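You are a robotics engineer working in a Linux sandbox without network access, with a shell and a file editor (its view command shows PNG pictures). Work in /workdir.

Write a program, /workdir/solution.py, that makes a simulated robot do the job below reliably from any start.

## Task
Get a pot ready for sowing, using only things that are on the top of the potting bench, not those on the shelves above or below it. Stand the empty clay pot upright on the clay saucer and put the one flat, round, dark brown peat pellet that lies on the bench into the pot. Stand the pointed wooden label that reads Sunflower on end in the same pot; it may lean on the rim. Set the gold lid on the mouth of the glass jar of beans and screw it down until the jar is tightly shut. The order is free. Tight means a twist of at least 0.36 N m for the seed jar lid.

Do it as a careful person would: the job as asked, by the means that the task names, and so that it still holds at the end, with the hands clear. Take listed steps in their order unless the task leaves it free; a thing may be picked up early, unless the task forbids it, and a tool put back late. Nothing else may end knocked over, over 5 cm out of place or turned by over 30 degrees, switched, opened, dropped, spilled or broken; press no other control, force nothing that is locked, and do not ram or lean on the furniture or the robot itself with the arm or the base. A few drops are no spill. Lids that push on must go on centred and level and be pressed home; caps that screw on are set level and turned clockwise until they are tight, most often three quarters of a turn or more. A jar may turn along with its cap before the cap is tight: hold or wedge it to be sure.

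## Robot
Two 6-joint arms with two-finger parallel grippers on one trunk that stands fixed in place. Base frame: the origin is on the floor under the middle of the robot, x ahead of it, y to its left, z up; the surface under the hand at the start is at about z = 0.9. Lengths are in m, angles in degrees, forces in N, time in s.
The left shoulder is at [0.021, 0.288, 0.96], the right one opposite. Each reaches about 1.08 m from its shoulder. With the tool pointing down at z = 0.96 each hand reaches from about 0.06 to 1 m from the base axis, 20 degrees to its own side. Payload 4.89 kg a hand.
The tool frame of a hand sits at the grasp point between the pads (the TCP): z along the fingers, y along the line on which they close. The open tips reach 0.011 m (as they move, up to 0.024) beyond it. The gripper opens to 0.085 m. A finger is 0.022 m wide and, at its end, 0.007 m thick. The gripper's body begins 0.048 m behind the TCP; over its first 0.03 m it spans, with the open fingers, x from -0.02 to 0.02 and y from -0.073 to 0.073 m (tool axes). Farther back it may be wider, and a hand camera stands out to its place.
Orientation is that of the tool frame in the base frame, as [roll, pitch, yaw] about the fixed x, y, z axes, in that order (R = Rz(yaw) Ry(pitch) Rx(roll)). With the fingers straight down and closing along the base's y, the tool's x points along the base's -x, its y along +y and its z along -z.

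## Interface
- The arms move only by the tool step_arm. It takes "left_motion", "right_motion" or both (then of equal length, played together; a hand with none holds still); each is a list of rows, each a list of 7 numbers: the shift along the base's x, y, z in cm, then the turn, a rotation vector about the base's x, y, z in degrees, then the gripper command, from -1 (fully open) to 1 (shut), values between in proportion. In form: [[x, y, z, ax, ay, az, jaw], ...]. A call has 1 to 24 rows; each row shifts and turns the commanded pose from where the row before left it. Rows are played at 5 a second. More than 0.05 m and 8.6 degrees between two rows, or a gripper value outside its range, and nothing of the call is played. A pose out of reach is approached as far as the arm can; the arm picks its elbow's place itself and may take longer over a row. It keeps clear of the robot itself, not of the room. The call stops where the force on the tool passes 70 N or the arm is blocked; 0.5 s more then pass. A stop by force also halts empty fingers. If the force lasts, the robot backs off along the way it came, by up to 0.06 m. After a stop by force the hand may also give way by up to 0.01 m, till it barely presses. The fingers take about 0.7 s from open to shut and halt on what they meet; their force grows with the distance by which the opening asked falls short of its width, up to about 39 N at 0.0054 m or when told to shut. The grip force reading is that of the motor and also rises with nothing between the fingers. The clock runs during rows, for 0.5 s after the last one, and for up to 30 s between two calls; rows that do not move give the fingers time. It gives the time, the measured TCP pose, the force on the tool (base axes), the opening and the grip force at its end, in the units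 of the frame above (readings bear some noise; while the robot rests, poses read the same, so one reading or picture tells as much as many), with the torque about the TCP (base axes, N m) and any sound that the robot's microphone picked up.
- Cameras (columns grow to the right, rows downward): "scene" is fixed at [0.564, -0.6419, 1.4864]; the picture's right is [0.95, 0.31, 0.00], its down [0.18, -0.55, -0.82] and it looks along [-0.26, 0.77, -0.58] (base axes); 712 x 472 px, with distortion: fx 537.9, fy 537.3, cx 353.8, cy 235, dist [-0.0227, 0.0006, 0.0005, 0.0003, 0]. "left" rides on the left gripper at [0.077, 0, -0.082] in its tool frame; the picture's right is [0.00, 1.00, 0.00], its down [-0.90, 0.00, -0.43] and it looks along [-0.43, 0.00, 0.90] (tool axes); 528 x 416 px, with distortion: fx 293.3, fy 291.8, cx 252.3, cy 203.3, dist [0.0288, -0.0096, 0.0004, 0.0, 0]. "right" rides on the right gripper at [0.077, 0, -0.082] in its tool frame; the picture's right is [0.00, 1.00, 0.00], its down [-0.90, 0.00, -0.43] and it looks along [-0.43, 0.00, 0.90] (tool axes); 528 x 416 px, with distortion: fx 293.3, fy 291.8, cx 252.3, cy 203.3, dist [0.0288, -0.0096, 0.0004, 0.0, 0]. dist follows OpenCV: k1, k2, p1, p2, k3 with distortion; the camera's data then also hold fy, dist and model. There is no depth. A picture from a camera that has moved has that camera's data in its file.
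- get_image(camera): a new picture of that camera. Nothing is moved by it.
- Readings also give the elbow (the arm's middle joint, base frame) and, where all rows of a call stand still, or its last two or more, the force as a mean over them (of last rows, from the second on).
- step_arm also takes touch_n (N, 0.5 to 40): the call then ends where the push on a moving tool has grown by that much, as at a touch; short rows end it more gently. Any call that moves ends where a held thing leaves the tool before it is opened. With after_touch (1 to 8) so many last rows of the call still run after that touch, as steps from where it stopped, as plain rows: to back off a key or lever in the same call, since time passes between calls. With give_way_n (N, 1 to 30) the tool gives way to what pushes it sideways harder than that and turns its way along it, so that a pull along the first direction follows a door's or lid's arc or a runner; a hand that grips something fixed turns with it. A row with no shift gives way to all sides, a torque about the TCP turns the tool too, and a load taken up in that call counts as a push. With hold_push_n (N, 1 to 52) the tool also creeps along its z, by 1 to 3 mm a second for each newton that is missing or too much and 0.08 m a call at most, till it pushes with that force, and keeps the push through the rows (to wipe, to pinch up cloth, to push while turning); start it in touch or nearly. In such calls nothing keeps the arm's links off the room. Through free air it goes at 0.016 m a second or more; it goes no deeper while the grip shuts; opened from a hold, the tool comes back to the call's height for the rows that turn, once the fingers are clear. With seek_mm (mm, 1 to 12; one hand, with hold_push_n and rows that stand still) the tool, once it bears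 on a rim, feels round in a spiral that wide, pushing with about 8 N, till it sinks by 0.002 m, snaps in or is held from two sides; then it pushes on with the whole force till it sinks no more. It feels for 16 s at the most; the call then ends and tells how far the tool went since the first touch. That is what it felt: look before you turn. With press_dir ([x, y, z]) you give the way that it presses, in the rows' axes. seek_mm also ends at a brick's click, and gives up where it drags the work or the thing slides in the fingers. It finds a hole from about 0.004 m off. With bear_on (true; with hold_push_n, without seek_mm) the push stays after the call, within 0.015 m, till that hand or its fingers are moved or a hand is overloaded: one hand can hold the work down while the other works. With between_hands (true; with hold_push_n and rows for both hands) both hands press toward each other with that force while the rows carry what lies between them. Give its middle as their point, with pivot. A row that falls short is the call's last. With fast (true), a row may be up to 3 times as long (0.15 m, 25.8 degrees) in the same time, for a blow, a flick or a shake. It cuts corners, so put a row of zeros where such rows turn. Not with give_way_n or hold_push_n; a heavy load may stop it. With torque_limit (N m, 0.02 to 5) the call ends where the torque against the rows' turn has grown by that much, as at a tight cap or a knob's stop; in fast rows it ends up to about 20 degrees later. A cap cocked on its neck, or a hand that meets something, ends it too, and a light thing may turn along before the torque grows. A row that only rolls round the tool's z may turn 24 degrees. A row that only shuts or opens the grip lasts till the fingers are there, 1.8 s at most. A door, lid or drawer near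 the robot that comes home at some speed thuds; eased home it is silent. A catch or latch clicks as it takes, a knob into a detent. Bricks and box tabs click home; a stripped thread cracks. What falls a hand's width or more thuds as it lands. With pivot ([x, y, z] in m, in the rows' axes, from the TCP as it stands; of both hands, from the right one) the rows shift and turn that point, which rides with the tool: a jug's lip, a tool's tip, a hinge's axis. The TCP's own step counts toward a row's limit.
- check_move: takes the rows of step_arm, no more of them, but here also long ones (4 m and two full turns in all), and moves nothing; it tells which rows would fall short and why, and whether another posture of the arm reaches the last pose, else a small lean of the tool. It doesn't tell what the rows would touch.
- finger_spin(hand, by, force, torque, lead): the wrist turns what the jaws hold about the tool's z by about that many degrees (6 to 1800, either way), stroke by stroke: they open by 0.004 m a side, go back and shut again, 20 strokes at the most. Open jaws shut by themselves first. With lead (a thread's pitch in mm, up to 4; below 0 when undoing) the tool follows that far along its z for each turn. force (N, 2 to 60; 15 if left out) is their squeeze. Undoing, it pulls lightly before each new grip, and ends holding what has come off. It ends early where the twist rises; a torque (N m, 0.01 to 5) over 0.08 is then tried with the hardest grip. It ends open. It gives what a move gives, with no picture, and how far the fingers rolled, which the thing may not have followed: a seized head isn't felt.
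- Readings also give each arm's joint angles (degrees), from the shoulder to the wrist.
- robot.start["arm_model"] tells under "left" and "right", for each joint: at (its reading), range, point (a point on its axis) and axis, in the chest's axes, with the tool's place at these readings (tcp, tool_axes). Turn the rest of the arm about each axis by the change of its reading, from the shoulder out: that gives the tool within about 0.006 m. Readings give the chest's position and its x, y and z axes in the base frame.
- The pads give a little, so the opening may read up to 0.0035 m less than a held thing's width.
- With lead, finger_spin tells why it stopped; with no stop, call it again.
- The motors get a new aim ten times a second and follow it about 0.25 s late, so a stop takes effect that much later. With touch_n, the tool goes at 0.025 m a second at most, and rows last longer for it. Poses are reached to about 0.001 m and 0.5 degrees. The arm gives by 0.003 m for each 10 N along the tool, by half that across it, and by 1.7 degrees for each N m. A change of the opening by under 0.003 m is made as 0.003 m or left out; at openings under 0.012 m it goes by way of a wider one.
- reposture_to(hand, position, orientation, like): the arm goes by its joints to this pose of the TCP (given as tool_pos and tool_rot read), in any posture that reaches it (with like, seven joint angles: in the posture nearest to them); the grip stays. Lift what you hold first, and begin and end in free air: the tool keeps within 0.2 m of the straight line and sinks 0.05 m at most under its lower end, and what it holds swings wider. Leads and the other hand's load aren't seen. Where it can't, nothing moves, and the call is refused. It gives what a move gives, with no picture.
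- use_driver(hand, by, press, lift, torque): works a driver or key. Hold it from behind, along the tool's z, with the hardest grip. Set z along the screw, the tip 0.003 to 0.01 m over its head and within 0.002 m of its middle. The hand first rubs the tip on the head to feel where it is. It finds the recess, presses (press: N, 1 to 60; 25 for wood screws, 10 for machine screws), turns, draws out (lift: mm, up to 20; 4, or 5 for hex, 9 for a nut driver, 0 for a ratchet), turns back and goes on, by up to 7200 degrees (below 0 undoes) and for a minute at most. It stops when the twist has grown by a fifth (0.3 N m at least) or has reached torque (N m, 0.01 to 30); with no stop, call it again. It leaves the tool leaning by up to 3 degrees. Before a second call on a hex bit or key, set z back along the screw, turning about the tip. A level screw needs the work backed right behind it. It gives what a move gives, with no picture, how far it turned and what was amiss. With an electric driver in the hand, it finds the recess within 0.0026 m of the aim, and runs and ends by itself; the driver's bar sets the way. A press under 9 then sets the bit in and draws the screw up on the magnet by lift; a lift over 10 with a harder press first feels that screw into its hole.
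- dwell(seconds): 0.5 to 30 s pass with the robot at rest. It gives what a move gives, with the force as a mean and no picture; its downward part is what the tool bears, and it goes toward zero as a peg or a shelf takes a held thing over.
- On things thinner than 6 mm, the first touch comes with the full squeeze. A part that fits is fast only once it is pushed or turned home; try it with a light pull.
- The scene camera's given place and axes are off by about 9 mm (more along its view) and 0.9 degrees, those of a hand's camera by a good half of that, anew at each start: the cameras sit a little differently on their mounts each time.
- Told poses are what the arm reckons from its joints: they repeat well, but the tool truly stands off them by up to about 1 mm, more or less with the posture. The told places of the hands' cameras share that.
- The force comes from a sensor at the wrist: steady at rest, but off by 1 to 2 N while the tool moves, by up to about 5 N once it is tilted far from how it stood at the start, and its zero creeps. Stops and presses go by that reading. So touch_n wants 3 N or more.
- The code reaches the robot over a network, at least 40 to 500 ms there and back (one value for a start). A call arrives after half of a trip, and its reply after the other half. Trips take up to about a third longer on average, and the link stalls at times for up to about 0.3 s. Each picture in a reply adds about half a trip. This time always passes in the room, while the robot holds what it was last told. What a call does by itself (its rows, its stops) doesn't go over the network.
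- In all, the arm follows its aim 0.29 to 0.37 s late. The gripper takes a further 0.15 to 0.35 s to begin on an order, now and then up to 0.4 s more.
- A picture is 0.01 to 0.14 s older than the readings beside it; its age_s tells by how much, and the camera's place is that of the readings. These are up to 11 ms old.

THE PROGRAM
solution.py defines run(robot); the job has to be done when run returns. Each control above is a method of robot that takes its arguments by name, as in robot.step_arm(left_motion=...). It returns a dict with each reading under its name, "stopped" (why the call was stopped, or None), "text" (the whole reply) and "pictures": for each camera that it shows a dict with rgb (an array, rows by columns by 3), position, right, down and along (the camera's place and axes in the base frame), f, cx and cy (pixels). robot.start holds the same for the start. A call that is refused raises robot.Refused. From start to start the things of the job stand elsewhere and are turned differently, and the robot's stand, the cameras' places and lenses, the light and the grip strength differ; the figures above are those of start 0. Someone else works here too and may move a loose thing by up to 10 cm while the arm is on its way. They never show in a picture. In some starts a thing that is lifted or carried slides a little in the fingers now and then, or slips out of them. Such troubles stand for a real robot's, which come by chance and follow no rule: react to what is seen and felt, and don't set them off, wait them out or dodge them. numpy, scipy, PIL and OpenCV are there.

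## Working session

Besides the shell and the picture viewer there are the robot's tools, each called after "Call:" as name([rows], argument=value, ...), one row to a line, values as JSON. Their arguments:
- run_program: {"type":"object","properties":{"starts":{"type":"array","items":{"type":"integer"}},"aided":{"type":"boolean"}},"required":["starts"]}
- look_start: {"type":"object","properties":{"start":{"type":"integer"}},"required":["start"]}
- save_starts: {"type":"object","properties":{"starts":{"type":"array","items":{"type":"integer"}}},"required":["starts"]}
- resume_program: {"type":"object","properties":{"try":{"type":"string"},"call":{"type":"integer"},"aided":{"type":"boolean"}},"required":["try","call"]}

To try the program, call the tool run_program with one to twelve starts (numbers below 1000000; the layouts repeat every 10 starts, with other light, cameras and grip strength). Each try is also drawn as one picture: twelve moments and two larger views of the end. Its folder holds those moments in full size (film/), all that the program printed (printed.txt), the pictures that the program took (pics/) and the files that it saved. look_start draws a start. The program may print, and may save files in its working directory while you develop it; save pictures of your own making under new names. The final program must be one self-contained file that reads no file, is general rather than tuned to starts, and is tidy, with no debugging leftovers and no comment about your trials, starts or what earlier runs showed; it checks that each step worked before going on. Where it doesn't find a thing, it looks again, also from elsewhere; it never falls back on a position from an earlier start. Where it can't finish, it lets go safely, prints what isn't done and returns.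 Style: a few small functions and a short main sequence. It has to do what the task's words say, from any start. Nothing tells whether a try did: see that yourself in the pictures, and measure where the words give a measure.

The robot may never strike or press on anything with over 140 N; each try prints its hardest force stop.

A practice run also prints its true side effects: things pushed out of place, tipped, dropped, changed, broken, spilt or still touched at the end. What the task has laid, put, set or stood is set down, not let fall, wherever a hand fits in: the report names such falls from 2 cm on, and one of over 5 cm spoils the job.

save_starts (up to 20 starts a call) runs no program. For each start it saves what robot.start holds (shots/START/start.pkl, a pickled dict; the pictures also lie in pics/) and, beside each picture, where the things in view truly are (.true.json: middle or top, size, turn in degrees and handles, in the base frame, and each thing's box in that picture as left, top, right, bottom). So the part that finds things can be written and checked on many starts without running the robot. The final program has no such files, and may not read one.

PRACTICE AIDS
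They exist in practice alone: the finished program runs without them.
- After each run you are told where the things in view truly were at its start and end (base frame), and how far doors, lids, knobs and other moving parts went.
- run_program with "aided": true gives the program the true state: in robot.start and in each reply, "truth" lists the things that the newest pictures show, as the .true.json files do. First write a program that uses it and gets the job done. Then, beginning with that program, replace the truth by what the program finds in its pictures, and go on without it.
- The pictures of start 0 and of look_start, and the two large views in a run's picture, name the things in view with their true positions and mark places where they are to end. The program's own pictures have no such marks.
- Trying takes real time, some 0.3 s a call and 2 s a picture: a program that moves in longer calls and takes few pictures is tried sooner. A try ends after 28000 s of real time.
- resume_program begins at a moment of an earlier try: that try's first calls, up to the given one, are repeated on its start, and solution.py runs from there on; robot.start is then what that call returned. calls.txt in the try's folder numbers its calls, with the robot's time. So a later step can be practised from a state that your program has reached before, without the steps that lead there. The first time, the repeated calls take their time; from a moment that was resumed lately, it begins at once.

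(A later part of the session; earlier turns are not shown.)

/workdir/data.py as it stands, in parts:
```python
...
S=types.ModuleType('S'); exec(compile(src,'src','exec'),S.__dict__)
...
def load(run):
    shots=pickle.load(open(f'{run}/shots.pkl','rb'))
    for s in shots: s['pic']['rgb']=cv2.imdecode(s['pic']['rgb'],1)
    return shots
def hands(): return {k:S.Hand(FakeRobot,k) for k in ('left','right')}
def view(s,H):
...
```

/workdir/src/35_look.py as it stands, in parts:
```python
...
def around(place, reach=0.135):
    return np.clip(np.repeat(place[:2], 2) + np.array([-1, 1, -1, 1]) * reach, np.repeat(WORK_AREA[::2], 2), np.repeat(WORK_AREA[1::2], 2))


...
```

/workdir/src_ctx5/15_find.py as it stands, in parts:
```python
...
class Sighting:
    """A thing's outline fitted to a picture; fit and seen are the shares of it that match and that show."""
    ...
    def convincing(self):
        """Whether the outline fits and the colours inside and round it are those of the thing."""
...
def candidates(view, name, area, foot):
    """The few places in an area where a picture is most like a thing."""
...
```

```bash
cd /workdir && cat src/40_handle.py src/45_pot.py
```

```text
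# ---------------------------------------------------------------- taking and leaving

def grasps_of(name, place):
    """Poses at which the fingers lie round a thing; a label is taken by its edges, with its point towards the camera."""
    point = place[:3] + GRIPS[name].height * UP
    if name == "label":
        return poses_at(point - LABEL_GRIP * heading(place[3]), place[3] + 180 + np.arange(-14, 15, 2))
    return poses_at(point, YAWS)


def grasp_costs(room, hand, name, place=None, ignore=(), other=None):
    place = room.places[name] if place is None else place
    grasps = grasps_of(name, place)
    ways = np.stack([grasps, at_height(grasps, (grasps[0, 2] + HOVER) / 2), at_height(grasps, HOVER)])
    costs = room.risk(hand, ways, ignore=(name, *RESTS_ON.get(name, ()), *ignore), opening=GRIPS[name].opening, other=other).max(0)
    return grasps, costs + (name == "label") * np.abs(wrap(grasps[:, 3] - place[3] - 180)) / 25


def better_hand(room, name):
    """The hand that has more room to take a thing and to bring it to the saucer."""
    over = poses_at(at_height(room.places["saucer"], HOVER), YAWS)
    hands, costs = (room.right, room.left), np.array([0.0, 0.5])
    for k, hand in enumerate(hands):
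        parked = room.other(hand).balls(room.other(hand).home)
        costs[k] += grasp_costs(room, hand, name, other=parked)[1].min() + room.risk(hand, over, other=parked).min()
    hand = hands[room.choose(costs, f"take the {name}")]
    room.park(room.other(hand))
    return hand


def close_on(room, hand, name, depth=0.0):
    """Shut the fingers round a thing, which they must then feel; they may first go down by a further depth."""
    grip, z = GRIPS[name], hand.asked_place[2] - depth
    if depth and hand.feel(at_height(hand.pose, z), 0.003) and hand.pose[2] > z + 0.005:
        raise Setback(f"the fingers do not get far enough down round the {name}")
    hand.grip(grip.narrowest - 0.005)
    hand.holds, hand.load, hand.origin = name, shifted(grip.balls, -depth * UP), hand.pose
    room.places.pop(name, None)
    check_hold(hand)


def check_hold(hand):
    if not hand.grips():
        raise Setback(f"the {hand.holds} is not in the hand")


def reach_for(room, hand, name, yaw=None):
    """Bring the open fingers round a thing, looking at it again on the way down."""
    hand.grip(OPEN)
    foot = room.places[name][2]
    for z in (HOVER, min(foot + GRIPS[name].height + 0.04, HOVER)):
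        locate(room, hand, name, FROM_ABOVE if foot > BENCH else FROM_BEHIND, z)
    grasps, costs = grasp_costs(room, hand, name)
    grasp = grasps[room.choose(costs + awkwardness(room, hand, grasps, name), f"take the {name}")]
    grasp[3] = grasp[3] if yaw is None else yaw
    hand.grip(GRIPS[name].opening)
    room.go(hand, shifted(grasp, 0.028 * UP))
    if name == "label":                    # so thin that the fingertips have to brush the bench
        hand.glide(shifted(grasp, 0.005 * UP))
        hand.feel(shifted(grasp, -0.004 * UP), 0.001)
    elif hand.feel(grasp, 0.004):
        raise Setback(f"the fingers met something on their way to the {name}")


def lift(hand, height):
    hand.glide(shifted(hand.pose, height * UP), 0.008)
    check_hold(hand)


def release(room, hand, place, opening):
    hand.grip(opening)
    room.places[hand.holds] = np.array(place, float)
    hand.holds, hand.least_span, hand.load = None, 0, np.zeros((0, 4))


def withdraw(hand):
    """Back the empty fingers out of whatever they are round or in."""
    pose = hand.pose
    with suppress(Setback):
        if pose[4] > 20:
            hand.glide(shifted(pose, -0.07 * heading(pose[3]) + 0.004 * UP), 0.015)
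        elif pose[2] < HOVER - 0.002:
            hand.glide(at_height(pose, HOVER), 0.015)
    hand.grip(OPEN)


def let_go(room, hand):
    """After a setback: put back what the hand still holds, and leave it open and clear."""
    if hand.holds and hand.grips():
        with suppress(Setback):
            if gap(hand.pose, hand.origin) > 0.01:
                hand.glide(at_height(hand.pose, max(hand.pose[2], HOVER if hand.pose[4] < 20 else 1.09)), 0.008)
            room.go(hand, shifted(hand.origin, 0.055 * UP), ignore=RESTS_ON.get(hand.holds, ()))
        if hand.grips():
            hand.feel(at_height(hand.pose, hand.origin[2] - 0.005), 0.004)
    if hand.holds:
        room.lost |= {hand.holds}
        release(room, hand, [*hand.pose[:2], BENCH, 0.0], GRIPS[hand.holds].opening)
    elif hand.width > hand.asked_width + 0.002:
        hand.grip(min(hand.width + 0.02, OPEN))
    withdraw(hand)


# ---------------------------------------------------------------- the pot

def flats_yaw(room, hand):
    """The pot grips like a hexagon: turn the fingers round it until they lie on two opposite flats, and let go again."""
    foot = room.places["pot"][2]
    for side in (1, -2, 0):
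        close_on(room, hand, "pot")
        width, pose = hand.width, hand.pose
        release(room, hand, [*pose[:2], foot, 0.0], OPEN)
        if width < 0.0715 or not side:
            withdraw(hand)
            return pose[3]
        if side == 1:
            off_flat = np.copysign(30 - np.degrees(np.arccos(min(width / 0.08, 1.0))), hand.middle_yaw(pose) - pose[3])
        hand.glide(pose + [0, 0, 0, side * off_flat, 0])


def inside(top, z, radii):
    """Redness and brightness on level rings in the pot, from a sighting straight down into it."""
    points = at_height(top.place[:3], z) + np.multiply.outer(radii, heading(np.arange(0.0, 360.0, 3.0)))
    return top.view.sample(top.view.red, points), top.view.sample(top.view.light, points)


def floor_tone(top):
    """How red and bright the pot's floor is."""
    return np.median(sum(inside(top, POT_FLOOR + top_of("pellet"), (0.006, 0.011, 0.014))))


def check_stack(room, hand):
    """Check that the pot stands in the middle of the saucer: its rim shows from above, the saucer's from the side."""
    top = locate(room, hand, "pot", FROM_ABOVE)
    room.empty_floor = room.empty_floor or floor_tone(top)
    poses = poses_at(at_height(top.place, HOVER + 0.01), YAWS, ahead=-0.02)
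    for _ in range(3):
        k = room.choose(room.risk(hand, poses) + awkwardness(room, hand, poses, "pot"), "look at the saucer")
        room.go(hand, poses[k])
        view = look(room, hand)
        view.hide(body("pot", top.place))
        saucer = Sighting(view, "saucer", [*top.place[:2], BENCH, 0.0])
        if saucer.fit > 0.6 and saucer.seen > 0.2 and gap(saucer.place, top.place) < 0.009:
            room.places["saucer"] = saucer.place
            room.settled |= {"pot", "saucer"}
            return
        poses = poses[np.abs(wrap(poses[:, 3] - poses[k, 3])) > 45]
    raise Setback("the pot does not stand in the middle of the saucer")


def stand_pot(room):
    hand = better_hand(room, "pot")
    reach_for(room, hand, "pot")
    yaws, height = flats_yaw(room, hand) + np.arange(0, 360, 60), GRIPS["pot"].height - POT_DEPTH
    grasps = poses_at(room.places["pot"][:3] + height * UP, yaws)
    costs = room.risk(hand, grasps, ignore=("pot",)) + awkwardness(room, hand, grasps, "pot")
    reach_for(room, hand, "pot", yaws[room.choose(costs, "take the pot")])
    close_on(room, hand, "pot", POT_DEPTH)
    hand.least_span = 0.6 * hand.clay_span()
    lift(hand, 0.033)
    over = poses_at(at_height(room.places["saucer"], hand.pose[2]), YAWS)
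    yaws = YAWS[room.risk(hand, over, ignore=("saucer",)) < 5]
    saucer = locate(room, hand, "saucer", (0.0, 0.048), hand.pose[2], yaws if len(yaws) else YAWS).place
    goal = np.r_[saucer[:2], POT_FOOT + height, hand.pose[3], 0.0]
    room.go(hand, at_height(goal, hand.pose[2]), ignore=("saucer",))
    touched = hand.feel(shifted(goal, -0.008 * UP))
    check_hold(hand)
    if not touched:
        raise Setback("the pot did not come to rest")
    release(room, hand, [*hand.pose[:2], POT_FOOT, 0.0], OPEN)
    withdraw(hand)
    check_stack(room, hand)


def look_into_pot(room, hand, z=HOVER):
    """A sighting straight down into the pot, which has to be still on the saucer."""
    top = locate(room, hand, "pot", FROM_ABOVE, z)
    if gap(top.place, room.places["saucer"]) > 0.012:
        room.settled -= {"pot", "saucer"}
        raise Setback("the pot is no longer where it was stood")
    return top


def check_contents(room, hand, name):
    """Check that the pellet darkens the pot's floor, or that the pale label runs from its middle to one side only."""
    room.lost |= {name}
    if name == "pellet":
        there = floor_tone(look_into_pot(room, hand)) < room.empty_floor - 0.3
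    else:
        red, light = inside(look_into_pot(room, hand, HOVER + 0.03), POT_FOOT + top_of("pot"), (0.022, 0.03))
        there = all(0.05 < share < 0.18 for share in np.mean((red < 0.2) & (light > -1.0), axis=1))
    if not there:
        raise Setback(f"the {name} is not in the pot")
    room.lost -= {name}
    room.settled |= {name}


def drop_pellet(room):
    hand = better_hand(room, "pellet")
    reach_for(room, hand, "pellet")
    close_on(room, hand, "pellet")
    lift(hand, 0.02)
    pot = look_into_pot(room, hand).place
    overs = poses_at(at_height(pot, HOVER), YAWS)
    costs = room.risk(hand, np.stack([overs, at_height(overs, IN_POT_Z)]), ignore=("pot", "saucer")).max(0)
    over = overs[room.choose(costs + awkwardness(room, hand, overs, "pot"), "put the pellet into the pot")]
    room.go(hand, over)
    hand.feel(at_height(over, IN_POT_Z), 0.004, 3.0)
    check_hold(hand)
    if hand.pose[2] > IN_POT_Z + 0.003:
        raise Setback("the pellet does not go into the pot")
    release(room, hand, [*pot[:2], POT_FLOOR, 0.0], 0.0445)
    hand.grip(0.03)                        # any wider, the fingers would draw the pot up with them
    withdraw(hand)
    check_contents(room, hand, "pellet")


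def draw_label_clear(room, hand):
    """Pinch a label that lies too near other things with the corners of the leaning fingers, and draw it to a freer place."""
    label, opening = locate(room, hand, "label").place, GRIPS["label"].opening
    pinches = np.array([[*label[:3] + along * heading(label[3]), label[3] + turn, tilt]
                        for along in (-0.045, 0.0, 0.032) for turn in (0, 180) for tilt in (-45, -30, 30, 45)])
    axes = tool_axes(pinches)
    pinches[:, :3] -= tip_reach(opening) * axes[..., 2] + FINGER_WIDTH / 2 * np.sign(pinches[:, 4:]) * axes[..., 0]
    pulls, costs = 0.07 * heading(YAWS[::3]), []
    for pull in pulls:
        ways = np.stack([shifted(pinches, offset) for offset in (0.03 * UP, 0.0, pull / 2, pull, pull + 0.03 * UP)])
        free = min(room.from_things(body("label", label) + share * pull, ("label",)).min() for share in (0.25, 0.5, 0.75, 1.0))
        costs.append(room.risk(hand, ways, ignore=("label",), opening=opening).max(0) + np.abs(pinches[:, 4]) / 200
                     + grasp_costs(room, hand, "label", shifted(label, pull))[1].min() + np.clip(1 - free / 0.01, 0, 5))
    pull, pinch = divmod(room.choose(np.concatenate(costs), "draw the label clear"), len(pinches))
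    hand.grip(opening)
    room.go(hand, shifted(pinches[pinch], 0.03 * UP))
    hand.feel(shifted(pinches[pinch], -0.004 * UP))
    hand.grip(0.0)
    hand.glide(shifted(hand.pose, pulls[pull] + 0.002 * UP), 0.008)
    hand.grip(opening)
    hand.glide(shifted(hand.pose, 0.03 * UP))
    room.places["label"] = shifted(label, pulls[pull])


def at_front(room, hand, beyond, z, y):
    """A free pose near y that faces away from the bench, so far beyond its front edge."""
    spots = np.array([[room.front - beyond, side, z, 180.0, 0.0] for side in np.arange(-0.36, 0.37, 0.02)])
    costs = room.risk(hand, np.stack([spots, at_height(spots, HOVER)]), opening=0.05).max(0)
    costs += np.abs(spots[:, 1] - y) / 2 + np.abs(hand.unwound(spots)[:, 3] - hand.pose[3]) / 1500
    return spots[room.choose(costs, "go to the bench's edge")]


def feel_front(room, hand):
    """Find the bench's front edge by a light touch of the fingertips."""
    hand.grip(GRIPS["label"].opening)
    above = at_front(room, hand, 0.035, BENCH + 0.04, room.places["label"][1])
    room.go(hand, above)
    beside = at_height(above, BENCH + 0.012)
    if hand.feel(beside, 0.003):
        room.front -= 0.03
        raise Setback("the bench reaches farther out than it looked")
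    if not hand.feel(shifted(beside, [0.12, 0.0, 0.0])):
        raise Setback("the bench's edge is not to be felt")
    room.front = hand.pose[0] + FINGER_WIDTH / 2
    hand.glide(shifted(hand.pose, [-0.005, 0.0, 0.0]))
    withdraw(hand)


def take_label(room, hand):
    """Fingertips alone hold the thin label badly: lay its blunt end over the bench's edge, and take it deeper there."""
    feel_front(room, hand)
    reach_for(room, hand, "label")
    close_on(room, hand, "label")
    lift(hand, 0.008)
    spot = at_front(room, hand, FINGER_WIDTH / 2 + 0.005, hand.pose[2], hand.pose[1])
    room.go(hand, spot)
    laid = at_height(spot, BENCH + GRIPS["label"].height)
    hand.glide(shifted(laid, 0.005 * UP), 0.004)           # any lower, fingers that lost hold would tip it off the bench
    release(room, hand, [spot[0] + LABEL_GRIP, spot[1], BENCH, 0.0], 0.05)
    hand.glide(laid)
    close_on(room, hand, "label", LABEL_DEPTH)
    lift(hand, LABEL_DEPTH + 0.012)


def stand_label(room):
    if min(grasp_costs(room, hand, "label", ignore=("arm",))[1].min() for hand in (room.left, room.right)) >= 10:
        room.park(room.left)
        draw_label_clear(room, room.right)
    hand = better_hand(room, "label")
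    pot = look_into_pot(room, hand).place
    ends = poses_at(at_height(pot, POT_FLOOR + top_of("pellet")), YAWS, LABEL_TILT, -0.003)
    ends[:, :3] -= tool_axes(ends) @ LABEL_TIP
    ways = np.stack([shifted(ends, offset) for offset in (0.0, 0.075 * UP, -0.07 * heading(YAWS))])
    take_label(room, hand)
    costs = room.risk(hand, ways, ignore=("pot", "saucer", "pellet")).max(0) + (wrap(YAWS - hand.middle_yaw(pot)) / 200)**2
    end = ends[room.choose(costs + awkwardness(room, hand, ends, "pot"), "stand the label in the pot")]
    room.go(hand, shifted(end, 0.078 * UP))
    hand.feel(shifted(end, -0.004 * UP), 0.005, 3.0)
    if hand.pose[2] > end[2] + 0.03:
        check_hold(hand)
        raise Setback("the label does not go into the pot")
    release(room, hand, at_height(shifted([*pot[:3], 0.0], 0.03 * heading(end[3])), POT_FLOOR + top_of("pellet")), 0.04)
    withdraw(hand)
    check_contents(room, hand, "label")
```

```bash
cd /workdir && cat src/50_jar.py src/90_main.py; cat exp/debug.py; cat build.sh lg.sh
```

```text
# ---------------------------------------------------------------- the jar

def screwing_plans(room):
    """Ways to shut the jar: their cost, the hand that turns, its yaw at the start of a stroke, and the other hand's pose."""
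    jar, plans = room.places["jar"], []
    turns = np.stack([poses_at(at_height(jar, z), YAWS) for z in (SEATED_Z - PITCH, HOVER)])
    looks = poses_at(at_height(jar, HOVER), YAWS, *FROM_ABOVE)
    holds = np.vstack([poses_at(at_height(jar, z), YAWS, tilt, -0.01) for tilt, z in JAR_HOLDS])
    ways = np.stack([shifted(holds, -back * heading(holds[:, 3])) for back in (0.0, 0.035, 0.07)])
    for turner in (room.left, room.right):
        holder = room.other(turner)
        costs = room.risk(holder, ways, ignore=("arm", "jar"), opening=OPEN).max(0) + 0.3 * (turner is room.right)
        costs += (wrap(holds[:, 3] - holder.middle_yaw(jar)) / 250)**2
        for k in np.argsort(costs)[:30]:
            held = holder.balls(holds[k], 0.058)
            risks = room.risk(turner, turns, ignore=("jar", "lid"), opening=0.068, other=held).max(0)
            strokes = np.max([np.roll(risks, back) for back in range(STROKE // 10 + 1)], axis=0)
            besides = grasp_costs(room, turner, "lid", other=held)[1].min() + room.risk(turner, looks, other=held).min()
            plans.append((costs[k] + strokes.min() + besides, turner, YAWS[strokes.argmin()], holds[k]))
    return plans


def plan_screwing(room):
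    plans = screwing_plans(room)
    return plans[room.choose(np.array([plan[0] for plan in plans]), "hold the jar")][1:]


def hold_jar(room, holder, hold):
    """Take the jar from the side while the other hand watches from above. Returns where the jar then stands."""
    watcher, planned = room.other(holder), room.places["jar"]
    looks = poses_at(at_height(planned, HOVER), YAWS, *FROM_ABOVE)
    costs = np.max([room.risk(watcher, looks, other=holder.balls(shifted(hold, -back * heading(hold[3])))) for back in (0.0, 0.07)], axis=0)
    post = looks[room.choose(costs + awkwardness(room, watcher, looks, "jar"), "watch the jar")]
    room.go(watcher, post)
    room.go(holder, shifted(hold, -0.07 * heading(hold[3])))
    sighting = notice(room, look(room, watcher), "jar")
    if not sighting or gap(sighting.place, planned) > 0.008:
        raise Setback("the jar is not where it was")
    if holder.feel(shifted(hold, sighting.place[:3] - planned[:3]), 0.005, 5.0):
        raise Setback("the fingers met something on their way round the jar")
    if not 0.054 < holder.grip(0.048) < 0.063:
        raise Setback("the jar is not in the hand")
    held = Sighting(look(room, watcher), "jar", sighting.place)
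    if held.fit > 0.7 and held.seen > 0.3 and gap(held.place, sighting.place) < 0.004:
        room.places["jar"] = held.place
    return room.places["jar"]


def seat_lid(hand, seat):
    """Lower the lid over the jar's mouth, feeling round for it if the lid comes to lie on the rim."""
    hand.feel(shifted(seat, -0.005 * UP), 0.001)
    if hand.pose[2] > SEATED_Z + 0.003 and hand.grips():
        hand.play(np.zeros((5, 6)), hold_push_n=8, seek_mm=5)
    check_hold(hand)
    if abs(hand.pose[2] - SEATED_Z) > 0.003:
        raise Setback("the lid does not sit on the jar")
    hand.grip(0.068)
    hand.glide(at_height(hand.pose, SEATED_Z))


def stroke(hand, idle_force, idle_torque):
    """Grip the lid, turn it clockwise by one stroke or until it is tight, and turn the open fingers back. Returns the twist."""
    hand.grip(0.0)
    turned = twist = most = 0.0
    while turned < STROKE and most < TIGHT and (most < FIRM or twist == most):          # a firm twist that falls: something slips
        step = min(STROKE - turned, np.clip((TIGHT - most) / 0.04, 2.0, 12.0))
        aside = 0.0002 * (hand.read("contact_force") - idle_force)[:2]          # giving way finds the jar's axis
        hand.play([[*aside, -step / 360 * PITCH, 0, 0, 0], [0, 0, 0, 0, 0, -step], np.zeros(6), np.zeros(6)])
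        turned, twist = turned + step, hand.read("ft_torque")[2] - idle_torque
        most = max(most, twist)
    hand.grip(0.068)
    hand.play([[0, 0, 0, 0, 0, turned / 6]] * 6)
    return most


def screw_down(room, hand, idle):
    """Turn the lid until it is tight. One that neither gets tight nor holds against a light pull stays in the hand."""
    twists = [0.0]
    while len(twists) < 10 and twists[-1] < TIGHT and min(twists[-2:]) < FIRM:
        twists.append(stroke(hand, *idle))
    if twists[-1] < FIRM:
        hand.grip(0.0)
        if not hand.feel(at_height(hand.pose, HOVER), force=6.0):
            raise Setback("the lid does not take hold on the jar")
    release(room, hand, at_height(room.places["jar"], SEATED_Z - GRIPS["lid"].height), 0.068)
    if twists[-1] < FIRM:
        raise Setback("the lid does not get tight")


def shut_jar(room):
    turner = plan_screwing(room)[0]
    room.park(room.other(turner))
    locate(room, turner, "jar", FROM_ABOVE)
    turner, yaw, hold = plan_screwing(room)
    holder = room.other(turner)
    if gap(holder.pose, hold) < 0.15:
        room.park(holder)
    seat = np.r_[hold_jar(room, holder, hold)[:2], SEATED_Z, yaw, 0.0]
    reach_for(room, turner, "lid")
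    close_on(room, turner, "lid")
    lift(turner, 0.02)
    room.go(turner, at_height(seat, HOVER))
    idle = turner.read("contact_force"), turner.read("ft_torque")[2]
    seat_lid(turner, seat)
    screw_down(room, turner, idle)
    withdraw(turner)
    holder.grip(OPEN)
    withdraw(holder)
    room.settled |= {"lid", "jar"}


def shut_jar_early(room):
    """Shut the jar first if the pot would be more in the way on the saucer than where it stands."""
    pot, costs = room.places["pot"], []
    for room.places["pot"] in (at_height(room.places["saucer"], POT_FOOT), pot):
        costs.append(min(plan[0] for plan in screwing_plans(room)))
    if costs[0] > costs[1] + 0.15:
        locate(room, better_hand(room, "pot"), "pot")
        shut_jar(room)


# ---------------------------------------------------------------- the job

# The thing that each step puts in its place, the step, what else it needs, and what has to be in place before it.
STEPS = (
    ("lid", shut_jar_early, ("jar", "pot", "saucer"), ()),
    ("pot", stand_pot, ("saucer",), ()),
    ("pellet", drop_pellet, ("pot",), ("pot",)),
    ("lid", shut_jar, ("jar",), ()),
    ("label", stand_label, ("pot",), ("pot", "pellet")),
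)


def prepare(room, names):
    """Find the things that are missing, be it in the pot, and see that both cameras are calibrated."""
    for name in room.lost.intersection(names, ("pellet", "label")):
        room.places[name] = at_height(room.places["pot"], POT_FLOOR)
        with suppress(Setback):
            room.park(room.left)
            check_contents(room, room.right, name)
    if room.lost.intersection(names):
        search(room, sorted(room.lost))
    for name in room.lost.intersection(names):
        raise Setback(f"the {name} was not found")
    for hand, targets in ((room.left, ("lid", "saucer", "pellet")), (room.right, ("label", "saucer", "pellet"))):
        if not hand.calibrated:
            calibrate(room, hand, targets)


def attempt(room, name, step, needs):
    """Do one step, and leave both hands empty and clear if it goes wrong."""
    try:
        prepare(room, (name, *needs))
        if name not in room.settled:
            step(room)
    except (Setback, room.robot.Refused) as setback:
        print(f"Setback: {setback}")
        room.setbacks += 1
        for hand in sorted((room.left, room.right), key=lambda hand: hand.pose[4]):
            with suppress(room.robot.Refused):
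                let_go(room, hand)


def run(robot):
    room = Room(robot)
    for name, step, needs, after in STEPS * 4:
        for _ in range(2):
            if name not in room.settled and room.settled.issuperset(after):
                attempt(room, name, step, needs)
    for hand in (room.left, room.right):
        with suppress(Setback, robot.Refused):
            room.park(hand)
    undone = sorted({name for name, *_ in STEPS} - room.settled)
    print(f"Not in place: {', '.join(undone)}." if undone else "Done.")


# ---- development only
import pickle, time, traceback
_N = {'clay pot': 'pot', 'clay saucer': 'saucer', 'peat pellet': 'pellet', 'plant label': 'label', 'seed jar': 'jar', 'seed jar lid': 'lid'}
_T, _LOG, _SHOTS, _ST = {}, [], [], {'n': 0, 'depth': 0, 'room': None}
np.set_printoptions(precision=4, suppress=True, linewidth=220)
def _log(*a): _LOG.append('  ' * _ST['depth'] + ' '.join(str(v) for v in a))
def _truth(r):
    for t in r.get('truth', []):
        if t['name'] in _N and 0.8 < t['centre'][2] < 1.3 and abs(t['centre'][1]) < 0.65:
            n = _N[t['name']]; new = (*t['centre'][:2], t['foot_top_z'][0], t['yaw'], t['tilt'])
            if n in _T and new != _T[n]: _log('   *', n, new)
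            _T[n] = new
class _Proxy:
    def __init__(s, robot): s.r, s.start, s.Refused = robot, robot.start, robot.Refused; _truth(robot.start)
    def step_arm(s, **k):
        r = s.r.step_arm(**k); _ST['n'] += 1
        side = 'left' if 'left_motion' in k else 'right'; rows = k[side + '_motion']
        extra = [l[:150] for l in r['text'].split('\n') if 'heard' in l or 'since the first' in l or 'short' in l]
        h = Hand(s, side); h.reply = r
        c = _ST.get(side); c = (np.array(s.start[side + '_tool_pos']) if c is None else c) + np.sum(rows, 0)[:3] / 100
        dev = (1000 * (h.pose[:3] - c)).round(1); _ST[side] = h.pose[:3] if r['stopped'] or len(k) > 2 else c
        _log(f"#{_ST['n']} t{r['t']:.0f} {side[0]} n{len(rows)}", {a: b for a, b in k.items() if 'motion' not in a} or '', h.pose[:3], h.pose[3:].round(1), 'w', r[side + '_grip_width'], 'F', r[side + '_contact_force'], 'Tz', r[side + '_ft_torque'][2], (r['stopped'] or '')[:130], *extra)
        _truth(r); return r
    def check_move(s, **k):
        r = s.r.check_move(**k); _ST['n'] += 1
        if 'short' in r['text']: _log(f"#{_ST['n']} CHECK", r['text'][-200:])
        return r
    def get_image(s, **k):
        r = s.r.get_image(**k); _ST['n'] += 1; _log(f"#{_ST['n']} image {len(_SHOTS)}"); _truth(r)
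        h = getattr(_ST['room'], k['camera']); p = dict(r['pictures'][h.side]); p['rgb'] = cv2.imencode('.png', p['rgb'])[1]
        _SHOTS.append(dict(side=h.side, pos=h.read('tool_pos'), rot=h.read('tool_rot'), width=h.width, load=h.load, other=(lambda o: (o.read('tool_pos'), o.read('tool_rot'), o.width))(_ST['room'].other(h)), mount=h.mount, pic=p, truth=dict(_T), places=dict(_ST['room'].places), tag=_ST.get('tag')))
        return r
def _trace(name):
    f = globals()[name]
    def g(*a, **k):
        _log('>', name, *[v for v in a if isinstance(v, (str, tuple, list))]); _ST['depth'] += 1; old = _ST.get('tag'); _ST['tag'] = name + ':' + ','.join(v for v in a if isinstance(v, str))
        try:
            out = f(*a, **k)
            if isinstance(out, Sighting):
                t = _T.get(out.name)
                _log('= seen', out.name, out.place, f'fit {out.fit:.2f} seen {out.seen:.2f}', 'err', None if t is None else (1000 * (out.place[:2] - t[:2])).round(1))
            elif name in ("stroke", "plan_screwing", "flats_yaw"): _log('=', out)
            elif name == 'search': _log('=', a[0].front, a[0].places)
            elif name == 'feel_front': _log('= front', a[0].front)
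            elif name == 'calibrate': _log('=', a[1].mount)
            return out
        except Setback as e:
            _log('! Setback', e); raise
        finally: _ST['depth'] -= 1; _ST['tag'] = old
    globals()[name] = g
for _n in 'search notice locate calibrate reach_for close_on release let_go flats_yaw check_stack check_contents feel_front take_label draw_label_clear stroke look_into_pot stand_pot drop_pellet stand_label plan_screwing hold_jar seat_lid screw_down shut_jar'.split():
    if _n in globals(): _trace(_n)
STEPS = tuple((s[0], globals()[[n for n in ('shut_jar_early', 'shut_jar', 'stand_pot', 'drop_pellet', 'stand_label') if n == s[1].__name__][0]], *s[2:]) for s in STEPS)
_init = Room.__init__
def _init2(s, robot): _init(s, robot); _ST['room'] = s
Room.__init__ = _init2
_run = run
def run(robot):
    t0 = time.time()
    try: _run(_Proxy(robot))
    except Exception: print(traceback.format_exc()[-900:])
    finally:
        open('log.txt', 'w').write('\n'.join(_LOG)); pickle.dump(_SHOTS, open('shots.pkl', 'wb'))
        print('calls', _ST['n'], 'pics', len(_SHOTS), 'real', round(time.time() - t0), 'cpu', round(time.process_time()))
#!/bin/sh
cd /workdir
cat src/*.py "$@" > solution.py
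python3 -c "import ast,sys; ast.parse(open('solution.py').read())" && python3 -m pyflakes solution.py 2>/dev/null; wc -l solution.py
#!/bin/sh
# lg.sh run from-pattern to-pattern [max]
awk -v a="$2" -v b="$3" '!on && $0~a {on=1; print; next} on && $0~b {print; exit} on {print}' runs/$1/log.txt | sed 's/^ *//; s/stopped in row \([0-9]*\) ([a-z]* hand): the force on the tool changed.*/TOUCH\1/; s/np.float64//g; s/  */ /g; s/\[ /[/g; s/ \]/]/g' | cut -c1-${W:-150} | head -${4:-80}
```

```bash
cd /workdir && ./lg.sh 027_start61 "> stand_pot" "> let_go" 110; cat t11.py
```

```text
> stand_pot
> reach_for pot
> locate pot (0.0, 0.0)
#78 t86 r n7 [0.3109 -0.1585 1.0225] [0.1 0.2] w 0.0853 F [0.0, 0.0, 0.0] Tz 0.0 
#79 image 22
> notice pot
= seen pot [0.3195 -0.1519 0.9 0.] fit 1.00 seen 1.00 err [0.5 0.1]
= seen pot [0.3195 -0.1519 0.9 0.] fit 1.00 seen 1.00 err [0.5 0.1]
> locate pot (0.0, 0.0)
#81 t87 r n1 [0.3204 -0.1518 1.0068] [0.1 0.] w 0.0853 F [0.0, -0.6, 0.0] Tz 0.01 
#82 image 23
> notice pot
= seen pot [0.3197 -0.1519 0.9 0.] fit 1.00 seen 1.00 err [0.7 0.1]
= seen pot [0.3197 -0.1519 0.9 0.] fit 1.00 seen 1.00 err [0.7 0.1]
#84 t89 r n1 [0.3205 -0.1517 0.9949] [0.1 0.] w 0.0853 F [0.0, 0.5, 1.3] Tz 0.02 
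#85 t91 r n8 {'touch_n': 4.0} [0.3204 -0.1518 0.9667] [0.1 0.1] w 0.0853 F [0.2, 0.2, 0.7] Tz 0.01 
> flats_yaw
> close_on pot
#86 t93 r n1 [0.3204 -0.1518 0.9672] [0.1 0.1] w 0.0696 F [0.5, -0.1, 2.3] Tz 0.05 
* pot (0.318, -0.152, 0.9, -58.0, 0)
> release [(0.3204), (-0.1518), (0.9), 0.0]
#87 t94 r n1 [0.3204 -0.1518 0.9672] [0.1 0.1] w 0.0853 F [0.1, 0.2, 0.6] Tz 0.02 
#89 t96 r n4 [0.3211 -0.1522 1.0224] [0.1 0.1] w 0.0853 F [-0.2, -0.2, -0.9] Tz 0.01 
= 0.10000000000001208
> reach_for pot
> locate pot (0.0, 0.0)
#91 t97 r n1 [0.3211 -0.1522 1.0223] [0.1 0.1] w 0.0853 F [-0.3, -0.1, -0.8] Tz 0.01 
#92 image 24
> notice pot
= seen pot [0.3187 -0.1515 0.9 0.] fit 1.00 seen 1.00 err [0.7 0.5]
= seen pot [0.3187 -0.1515 0.9 0.] fit 1.00 seen 1.00 err [0.7 0.5]
> locate pot (0.0, 0.0)
#94 t98 r n1 [0.3195 -0.1515 1.0069] [0.1 0.1] w 0.0853 F [-0.3, 0.6, 0.7] Tz 0.01 
#95 image 25
> notice pot
= seen pot [0.3186 -0.1514 0.9 0.] fit 1.00 seen 1.00 err [0.6 0.6]
= seen pot [0.3186 -0.1514 0.9 0.] fit 1.00 seen 1.00 err [0.6 0.6]
#97 t100 r n1 [0.3194 -0.1516 0.995] [0.1 0.1] w 0.0853 F [-0.3, 0.0, 0.5] Tz 0.01 
#98 t102 r n8 {'touch_n': 4.0} [0.3195 -0.1515 0.9669] [0.1 0.1] w 0.0853 F [-0.5, 0.9, 0.7] Tz 0.03 
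> close_on pot
#99 t105 r n11 {'touch_n': 4.0} [0.3204 -0.1518 0.9362] [0.1 0.1] w 0.0853 F [0.2, 0.2, 0.5] Tz 0.02 
#100 t107 r n1 [0.3209 -0.1513 0.9393] [0.1 0.2] w 0.0752 F [-2.3, -1.9, 9.4] Tz 0.01 
* pot (0.319, -0.151, 0.9, -59.0, 0)
#101 image 26
* pot (0.318, -0.151, 0.9, -60.0, 0)
#103 t108 r n2 [0.3209 -0.1517 0.9504] [0.1 0.1] w 0.0752 F [0.0, 0.5, -1.5] Tz 0.01 
* pot (0.318, -0.151, 0.911, -59.0, 0)
#104 image 27
#105 t110 r n2 [0.3217 -0.1518 0.966] [0.1 0.1] w 0.0752 F [0.1, 0.9, -1.2] Tz 0.02 
* pot (0.319, -0.152, 0.927, -59.0, 0)
#106 image 28
#107 t111 r n1 [0.3216 -0.1519 0.9736] [0.1 0.1] w 0.0752 F [0.3, 0.2, -1.5] Tz 0.01 
* pot (0.319, -0.152, 0.934, -59.0, 0)
#108 image 29
> locate saucer (0.0, 0.048)
#110 t113 r n2 [0.343 -0.1193 0.9739] [-4.8 0.1] w 0.0752 F [0.1, 0.3, -0.8] Tz 0.0 
* pot (0.34, -0.119, 0.934, -64.0, 0)
#111 image 30
* pot (0.341, -0.119, 0.934, -64.0, 0)
#112 t114 r n2 [0.3641 -0.0873 0.9742] [-9.7 0.1] w 0.0752 F [-0.6, 0.1, -1.5] Tz 0.01 
* pot (0.362, -0.086, 0.935, -69.0, 0)
#113 image 31
#114 t116 r n2 [0.3848 -0.0548 0.9744] [-14.7 0.2] w 0.0752 F [0.0, 1.2, -1.1] Tz 0.01 
* pot (0.382, -0.054, 0.935, -74.0, 0)
#115 image 32
#116 t117 r n1 [0.3951 -0.0392 0.9746] [-17.1 0.2] w 0.0752 F [0.0, 0.3, -1.4] Tz 0.0 
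* pot (0.393, -0.038, 0.935, -77.0, 0)
#117 image 33
#119 t118 r n2 [0.43 -0.0219 0.9753] [-20.1 0.2] w 0.0752 F [0.0, 0.5, -1.2] Tz 0.02 
* pot (0.428, -0.021, 0.935, -80.0, 0)
#120 image 34
#121 t120 r n2 [0.4642 -0.0045 0.975] [-23.3 0.1] w 0.0748 F [-0.4, 0.4, -1.6] Tz 0.01 
* pot (0.462, -0.003, 0.935, -83.0, 0)
#122 image 35
#123 t121 r n2 [0.4975 0.0119 0.9747] [-26.3 0.1] w 0.0748 F [-0.1, 0.5, -1.0] Tz 0.01 
* pot (0.495, 0.013, 0.935, -86.0, 0)
#124 image 36
#126 t122 r n2 [0.5372 0.0195 0.9752] [-21.9 0.1] w 0.0748 F [-0.3, 0.7, -0.9] Tz 0.01 
* pot (0.535, 0.021, 0.935, -82.0, 0)
#127 image 37
#128 t124 r n2 [0.5759 0.0262 0.9745] [-17.6 0.1] w 0.0748 F [0.2, 0.3, -0.4] Tz 0.0 
* pot (0.574, 0.027, 0.935, -77.0, 0)
#129 image 38
#130 t125 r n2 [0.6147 0.0326 0.9745] [-13.2 0.1] w 0.0748 F [0.0, 1.0, -1.7] Tz 0.02 
* pot (0.612, 0.033, 0.935, -73.0, 0)
#131 image 39
#132 t126 r n2 [0.6536 0.0401 0.9752] [-8.8 0.1] w 0.0748 F [-0.7, 0.6, -1.4] Tz 0.03 
* pot (0.651, 0.041, 0.935, -68.0, 0)
#133 image 40
#134 t128 r n2 [0.6934 0.0463 0.9746] [-4.4 0.] w 0.0748 F [0.0, 0.1, -1.4] Tz 0.01 
* pot (0.691, 0.047, 0.934, -64.0, 0)
#135 image 41
#136 t129 r n2 [0.732 0.053 0.9743] [0. 0.1] w 0.0732 F [-0.4, 0.4, -1.0] Tz 0.0 
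* pot (0.73, 0.053, 0.933, -60.0, 0)
#137 image 42
#138 image 43
* pot (0.729, 0.053, 0.933, -60.0, 0)
> notice saucer
#140 t131 r n2 [0.724 0.0492 0.9841] [-14. 0.1] w 0.0732 F [0.1, 0.3, -1.9] Tz 0.0 
* pot (0.722, 0.05, 0.943, -74.0, 1)
#141 image 44
#142 t132 r n2 [0.7158 0.0457 0.9939] [-27.9 0.2] w 0.0732 F [0.7, 0.6, -1.8] Tz -0.01 
* pot (0.714, 0.047, 0.953, -88.0, 0)
#143 image 45
#144 t134 r n2 [0.7077 0.0419 1.0036] [-41.7 -0.2] w 0.0732 F [0.0, 0.8, -1.8] Tz -0.01 
* pot (0.706, 0.044, 0.962, -102.0, 0)
#145 image 46
#146 t135 r n2 [0.6994 0.0385 1.0137] [-56. 0.] w 0.0732 F [0.2, 0.8, -1.3] Tz -0.01 
* pot (0.698, 0.041, 0.972, -116.0, 1)
#147 image 47
from data import *
import sys
def sheet(run, idx, out, cols=3, scale=1.0):
    shots=load(run); ims=[]
    for i in idx:
        im=shots[i]['pic']['rgb'].copy()
        cv2.putText(im,f"{i} {shots[i]['side'][0]} {shots[i]['tag']}",(5,15),0,0.5,(255,255,0),1)
        ims.append(cv2.resize(im,None,fx=scale,fy=scale,interpolation=cv2.INTER_AREA))
    while len(ims)%cols: ims.append(np.zeros_like(ims[0]))
    cv2.imwrite(out,np.vstack([np.hstack(ims[i:i+cols]) for i in range(0,len(ims),cols)])[...,::-1])
if __name__=='__main__':
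    sheet(sys.argv[1],[int(v) for v in sys.argv[3].split(',')],sys.argv[2],int(sys.argv[4]) if len(sys.argv)>4 else 3, float(sys.argv[5]) if len(sys.argv)>5 else 1.0)
```

```bash
cd /workdir && grep -n -B3 "notice saucer" runs/027_start61/log.txt | grep -E "image|^[0-9]+-\s*#[0-9]+ t" | head -40 | cut -c1-120; cat data.py
```

```text
183-    #137 image 42
184-    #138 image 43
201-    #149 image 48
202-    #150 image 49
211-    #155 image 51
212-    #156 image 52
228-    #167 image 57
230-    #168 image 58
238-    #173 image 60
239-    #174 image 61
289-    #205 image 76
290-    #206 image 77
305-    #215 image 81
306-    #216 image 82
483-    #337 image 124
484-    #338 image 125
504-    #351 image 131
505-    #352 image 132
514-    #357 image 134
515-    #358 image 135
533-    #369 image 140
534-    #370 image 141
546-    #377 image 144
547-    #378 image 145
563-    #389 image 150
564-    #390 image 151
572-    #395 image 153
573-    #396 image 154
924-    #632 image 211
925-    #633 image 212
942-    #644 image 217
943-    #645 image 218
951-    #650 image 220
952-    #651 image 221
971-    #664 image 227
972-    #665 image 228
980-    #670 image 230
981-    #671 image 231
1042-    #710 image 250
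1043-    #711 image 251
import pickle, glob, cv2, numpy as np, types, sys
src=''.join(open(f).read() for f in sorted(glob.glob('/workdir/src/*.py')))
S=types.ModuleType('S'); exec(compile(src,'src','exec'),S.__dict__)
class FakeRobot: start={f"{s}_{k}":v for s in ("left","right") for k,v in (("tool_pos",[0.4,0,1.2]),("tool_rot",[180,0,180]),("grip_width",0.085))}
def load(run):
    shots=pickle.load(open(f'{run}/shots.pkl','rb'))
    for s in shots: s['pic']['rgb']=cv2.imdecode(s['pic']['rgb'],1)
    return shots
def hands(): return {k:S.Hand(FakeRobot,k) for k in ('left','right')}
def view(s,H):
    h=H[s['side']]; h.reply={f"{h.side}_tool_pos":s['pos'],f"{h.side}_tool_rot":s['rot'],f"{h.side}_grip_width":s['width']}
    h.load=s.get('load',np.zeros((0,4)))
    c,r,_=h.balls(h.pose); balls=list(zip(c,r+0.005))
    if 'other' in s:
        o=H['left' if h.side=='right' else 'right']; o.reply=dict(zip([f"{o.side}_tool_pos",f"{o.side}_tool_rot",f"{o.side}_grip_width"],s['other'])); o.load=np.zeros((0,4))
        c,r,_=o.balls(o.pose); balls+=list(zip(c,r))
    if 'mount' in s: h.mount=s['mount']; h.calibrated=bool(np.any(s['mount']))
    return S.View(s['pic'],h,balls)
RUNS=sorted(glob.glob('/workdir/runs/007_*'),key=lambda r:int(r.split('start')[1]))

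def zoom(v,centre,half=90,scale=3,img=None):
    p=v.project(np.array(centre)).astype(int)
    im=cv2.copyMakeBorder(v.picture['rgb'] if img is None else img,300,300,300,300,cv2.BORDER_CONSTANT)
    o=p-half
    im=cv2.resize(im[o[1]+300:o[1]+300+2*half,o[0]+300:o[0]+300+2*half],None,fx=scale,fy=scale,interpolation=cv2.INTER_CUBIC)
    def dot(pts,col,r=1):
        for q in pts: cv2.circle(im,tuple(int(round(u)) for u in (q-o+.5)*scale-.5),r,col,-1)
    return im,dot
def grey(m,lo=-.3,hi=1.3): return np.repeat(np.clip((m-lo)/(hi-lo)*255,0,255).astype(np.uint8)[...,None],3,-1)

def fake_room(r,C=None):
    C=C or pickle.load(open('/workdir/clutter.pkl','rb'))
    room=S.Room(FakeRobot); room.clutter,pl=C[r]; room.places={k:np.array(v) for k,v in pl.items()}
    for h in (room.left,room.right): put(h,[0.34,0.4*h.sign,1.16,0,0])
    return room
def put(h,pose,w=0.085):
    from scipy.spatial.transform import Rotation
    pose=np.array(pose,float)
    h.reply={f"{h.side}_tool_pos":pose[:3],f"{h.side}_tool_rot":Rotation.from_matrix(S.tool_axes(pose)).as_euler('xyz',degrees=True),f"{h.side}_grip_width":w}
```

```bash
cd /workdir && python3 t11.py runs/027_start61 view/a.png 43,49,52,58,61,77 3 0.8; grep -n -E "seen saucer|> notice saucer|image (43|49|52|58|61|77|82)$" runs/027_start61/log.txt | head -40; grep -n "saucer" runs/027_start61/log.txt | head -8 | cut -c1-400
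```

```text
184:    #138 image 43
186:    > notice saucer
202:    #150 image 49
204:    > notice saucer
205:      = seen saucer [0.6787 0.0509 0.9    0.    ] fit 1.00 seen 0.61 err [ 0.7 -0.1]
212:    #156 image 52
213:    > notice saucer
230:    #168 image 58
231:    > notice saucer
232:      = seen saucer [0.6786 0.0511 0.9    0.    ] fit 1.00 seen 0.62 err [0.6 0.1]
239:    #174 image 61
240:    > notice saucer
290:    #206 image 77
292:    > notice saucer
293:      = seen saucer [0.678  0.0509 0.9    0.    ] fit 1.00 seen 0.59 err [-0.  -0.1]
306:    #216 image 82
307:    > notice saucer
485:    > notice saucer
506:    > notice saucer
507:      = seen saucer [0.6787 0.0513 0.9    0.    ] fit 1.00 seen 0.62 err [0.7 0.3]
516:    > notice saucer
535:    > notice saucer
536:      = seen saucer [0.6784 0.0511 0.9    0.    ] fit 1.00 seen 0.60 err [0.4 0.1]
548:    > notice saucer
565:    > notice saucer
566:      = seen saucer [0.6782 0.0506 0.9    0.    ] fit 1.00 seen 0.59 err [ 0.2 -0.4]
574:    > notice saucer
926:    > notice saucer
944:    > notice saucer
945:      = seen saucer [0.6785 0.0511 0.9    0.    ] fit 1.00 seen 0.60 err [0.5 0.1]
953:    > notice saucer
973:    > notice saucer
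974:      = seen saucer [0.6786 0.0511 0.9    0.    ] fit 1.00 seen 0.60 err [0.6 0.1]
983:    > notice saucer
1044:    > notice saucer
1055:    > notice saucer
1056:      = seen saucer [0.6782 0.0509 0.9    0.    ] fit 1.00 seen 0.59 err [ 0.2 -0.1]
1230:    > notice saucer
1248:    > notice saucer
1249:      = seen saucer [0.6782 0.0507 0.9    0.    ] fit 1.00 seen 0.59 err [ 0.2 -0.3]
1:> search ['jar', 'label', 'lid', 'pellet', 'pot', 'saucer']
20:  = 0.27 {'lid': array([0.4053, 0.2026, 0.9   , 0.    ]), 'saucer': array([0.6834, 0.0538, 0.9   , 0.    ]), 'jar': array([ 0.4525, -0.105 ,  0.9   ,  0.    ]), 'pellet': array([ 0.5963, -0.066 ,  0.9   ,  0.    ]), 'pot': array([ 0.3109, -0.1582,  0.9   ,  0.    ]), 'label': array([  0.5504,  -0.3095,   0.9   , 328.2332])}
21:> calibrate ('lid', 'saucer', 'pellet')
55:> calibrate ('label', 'saucer', 'pellet')
143:  > locate saucer (0.0, 0.048)
186:    > notice saucer
204:    > notice saucer
205:      = seen saucer [0.6787 0.0509 0.9    0.    ] fit 1.00 seen 0.61 err [ 0.7 -0.1]
```

View /workdir/view/a.png

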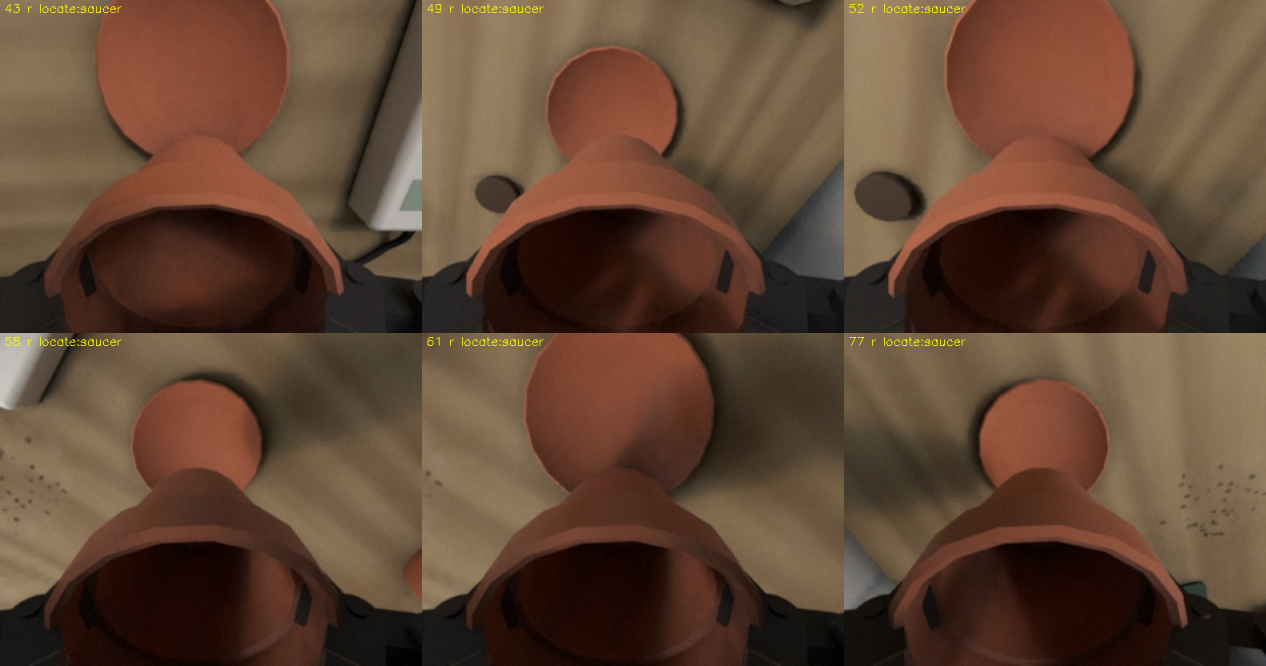

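```bash
cd /workdir && for r in runs/027_*; do echo $r; awk '/> locate saucer \(0.0, 0.048\)/{on=1} on && /seen saucer/{print} on && /> release/{on=0}' $r/log.txt | sed 's/^ *//' | uniq | head -3; grep -n -A6 "> release" $r/log.txt | grep "\* pot" | tail -1; done; cat > t33.py <<'E'
from data import *
import sys
for r in sorted(glob.glob('runs/027_*')):
    shots=load(r); H=hands(); n=0
    for i,s in enumerate(shots):
        if s['tag'] in ('search:',) : view(s,H)
        if s['tag']=='locate:saucer' and len(s['load']) and s['pos'][2]<0.99 and abs(np.hypot(*(s['pos'][:2]-s['truth']['saucer'][:2]))-0.048)<0.012 and np.allclose(s['pos'],shots[i-1]['pos']):
            v=view(s,H); t=s['truth']['saucer']
            g=S.Sighting(v,'saucer',[t[0],t[1],0.9,0]); 
            print(r,i,s['pos'].round(3),f"fit {g.fit:.2f} seen {g.seen:.2f}",g.convincing(),(1000*(g.place[:2]-t[:2])).round(1), len(S.candidates(v,'saucer',S.around(g.place),0.9)))
            n+=1
            if n>2: break
E
python3 t33.py
```

```text
runs/027_start50
= seen saucer [ 0.5833 -0.0635  0.9     0.    ] fit 1.00 seen 0.74 err [ 0.3 -0.5]
runs/027_start53
= seen saucer [ 0.6326 -0.0179  0.9     0.    ] fit 1.00 seen 0.76 err [-0.4  1.1]
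253-       * pot (0.631, -0.019, 0.905, 150.0, 0)
runs/027_start58
= seen saucer [ 0.6434 -0.198   0.9     0.    ] fit 1.00 seen 0.73 err [ 0.4 -0. ]
runs/027_start60
= seen saucer [ 0.5832 -0.0632  0.9     0.    ] fit 1.00 seen 0.74 err [ 0.2 -0.2]
241-     * pot (0.581, -0.069, 0.905, -120.0, 0)
runs/027_start61
= seen saucer [0.6787 0.0509 0.9    0.    ] fit 1.00 seen 0.61 err [ 0.7 -0.1]
= seen saucer [0.6786 0.0511 0.9    0.    ] fit 1.00 seen 0.62 err [0.6 0.1]
= seen saucer [0.678  0.0509 0.9    0.    ] fit 1.00 seen 0.59 err [-0.  -0.1]
2084-         * pot (0.357, -0.236, 0.9, -64.0, 0)
runs/027_start62
= seen saucer [0.6493 0.084  0.9    0.    ] fit 1.00 seen 0.68 err [0.3 1. ]
197-       * pot (0.649, 0.084, 0.905, -80.0, 0)
runs/027_start64
= seen saucer [ 0.5965 -0.1902  0.9     0.    ] fit 1.00 seen 0.68 err [ 0.5 -1.2]
334-     * pot (0.594, -0.184, 0.905, -21.0, 0)
runs/027_start65
= seen saucer [ 0.5917 -0.0419  0.9     0.    ] fit 1.00 seen 0.81 err [-0.3  1.1]
242-     * pot (0.59, -0.035, 0.905, -110.0, 0)
runs/027_start66
= seen saucer [0.4098 0.0377 0.9    0.    ] fit 1.00 seen 0.63 err [-0.2 -0.3]
129-         * pot (0.391, -0.243, 0.9, -124.0, 0)
runs/027_start67
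= seen saucer [ 0.6203 -0.0296  0.9     0.    ] fit 1.00 seen 0.78 err [0.3 0.4]
119-         * pot (0.485, 0.013, 0.9, 159.0, 0)
runs/027_start50 37 [ 0.63  -0.054  0.974] fit 1.00 seen 0.74 True [ 0.3 -0.5] 1
runs/027_start53 38 [ 0.682 -0.002  0.972] fit 1.00 seen 0.76 True [-0.4  1.1] 1
runs/027_start58 37 [ 0.684 -0.195  0.972] fit 1.00 seen 0.73 True [ 0.4 -0. ] 1
runs/027_start60 36 [ 0.604 -0.101  0.975] fit 1.00 seen 0.74 True [ 0.2 -0.2] 1
runs/027_start61 43 [0.732 0.053 0.974] fit 1.00 seen 0.42 False [0.6 0.2] 3
runs/027_start61 52 [0.696 0.005 0.975] fit 1.00 seen 0.45 False [0.7 0.1] 2
runs/027_start61 61 [0.642 0.02  0.974] fit 1.00 seen 0.48 False [ 0.8 -0.5] 1
runs/027_start62 38 [0.692 0.112 0.975] fit 1.00 seen 0.68 True [0.3 1. ] 1
runs/027_start64 51 [ 0.631 -0.211  0.972] fit 1.00 seen 0.68 True [ 0.5 -1.2] 1
runs/027_start65 37 [ 0.648 -0.039  0.975] fit 1.00 seen 0.81 True [-0.3  1.1] 1
runs/027_start66 38 [0.456 0.047 0.971] fit 1.00 seen 0.63 True [-0.2 -0.3] 1
runs/027_start67 35 [0.66  0.001 0.976] fit 1.00 seen 0.78 True [0.3 0.4] 1
```

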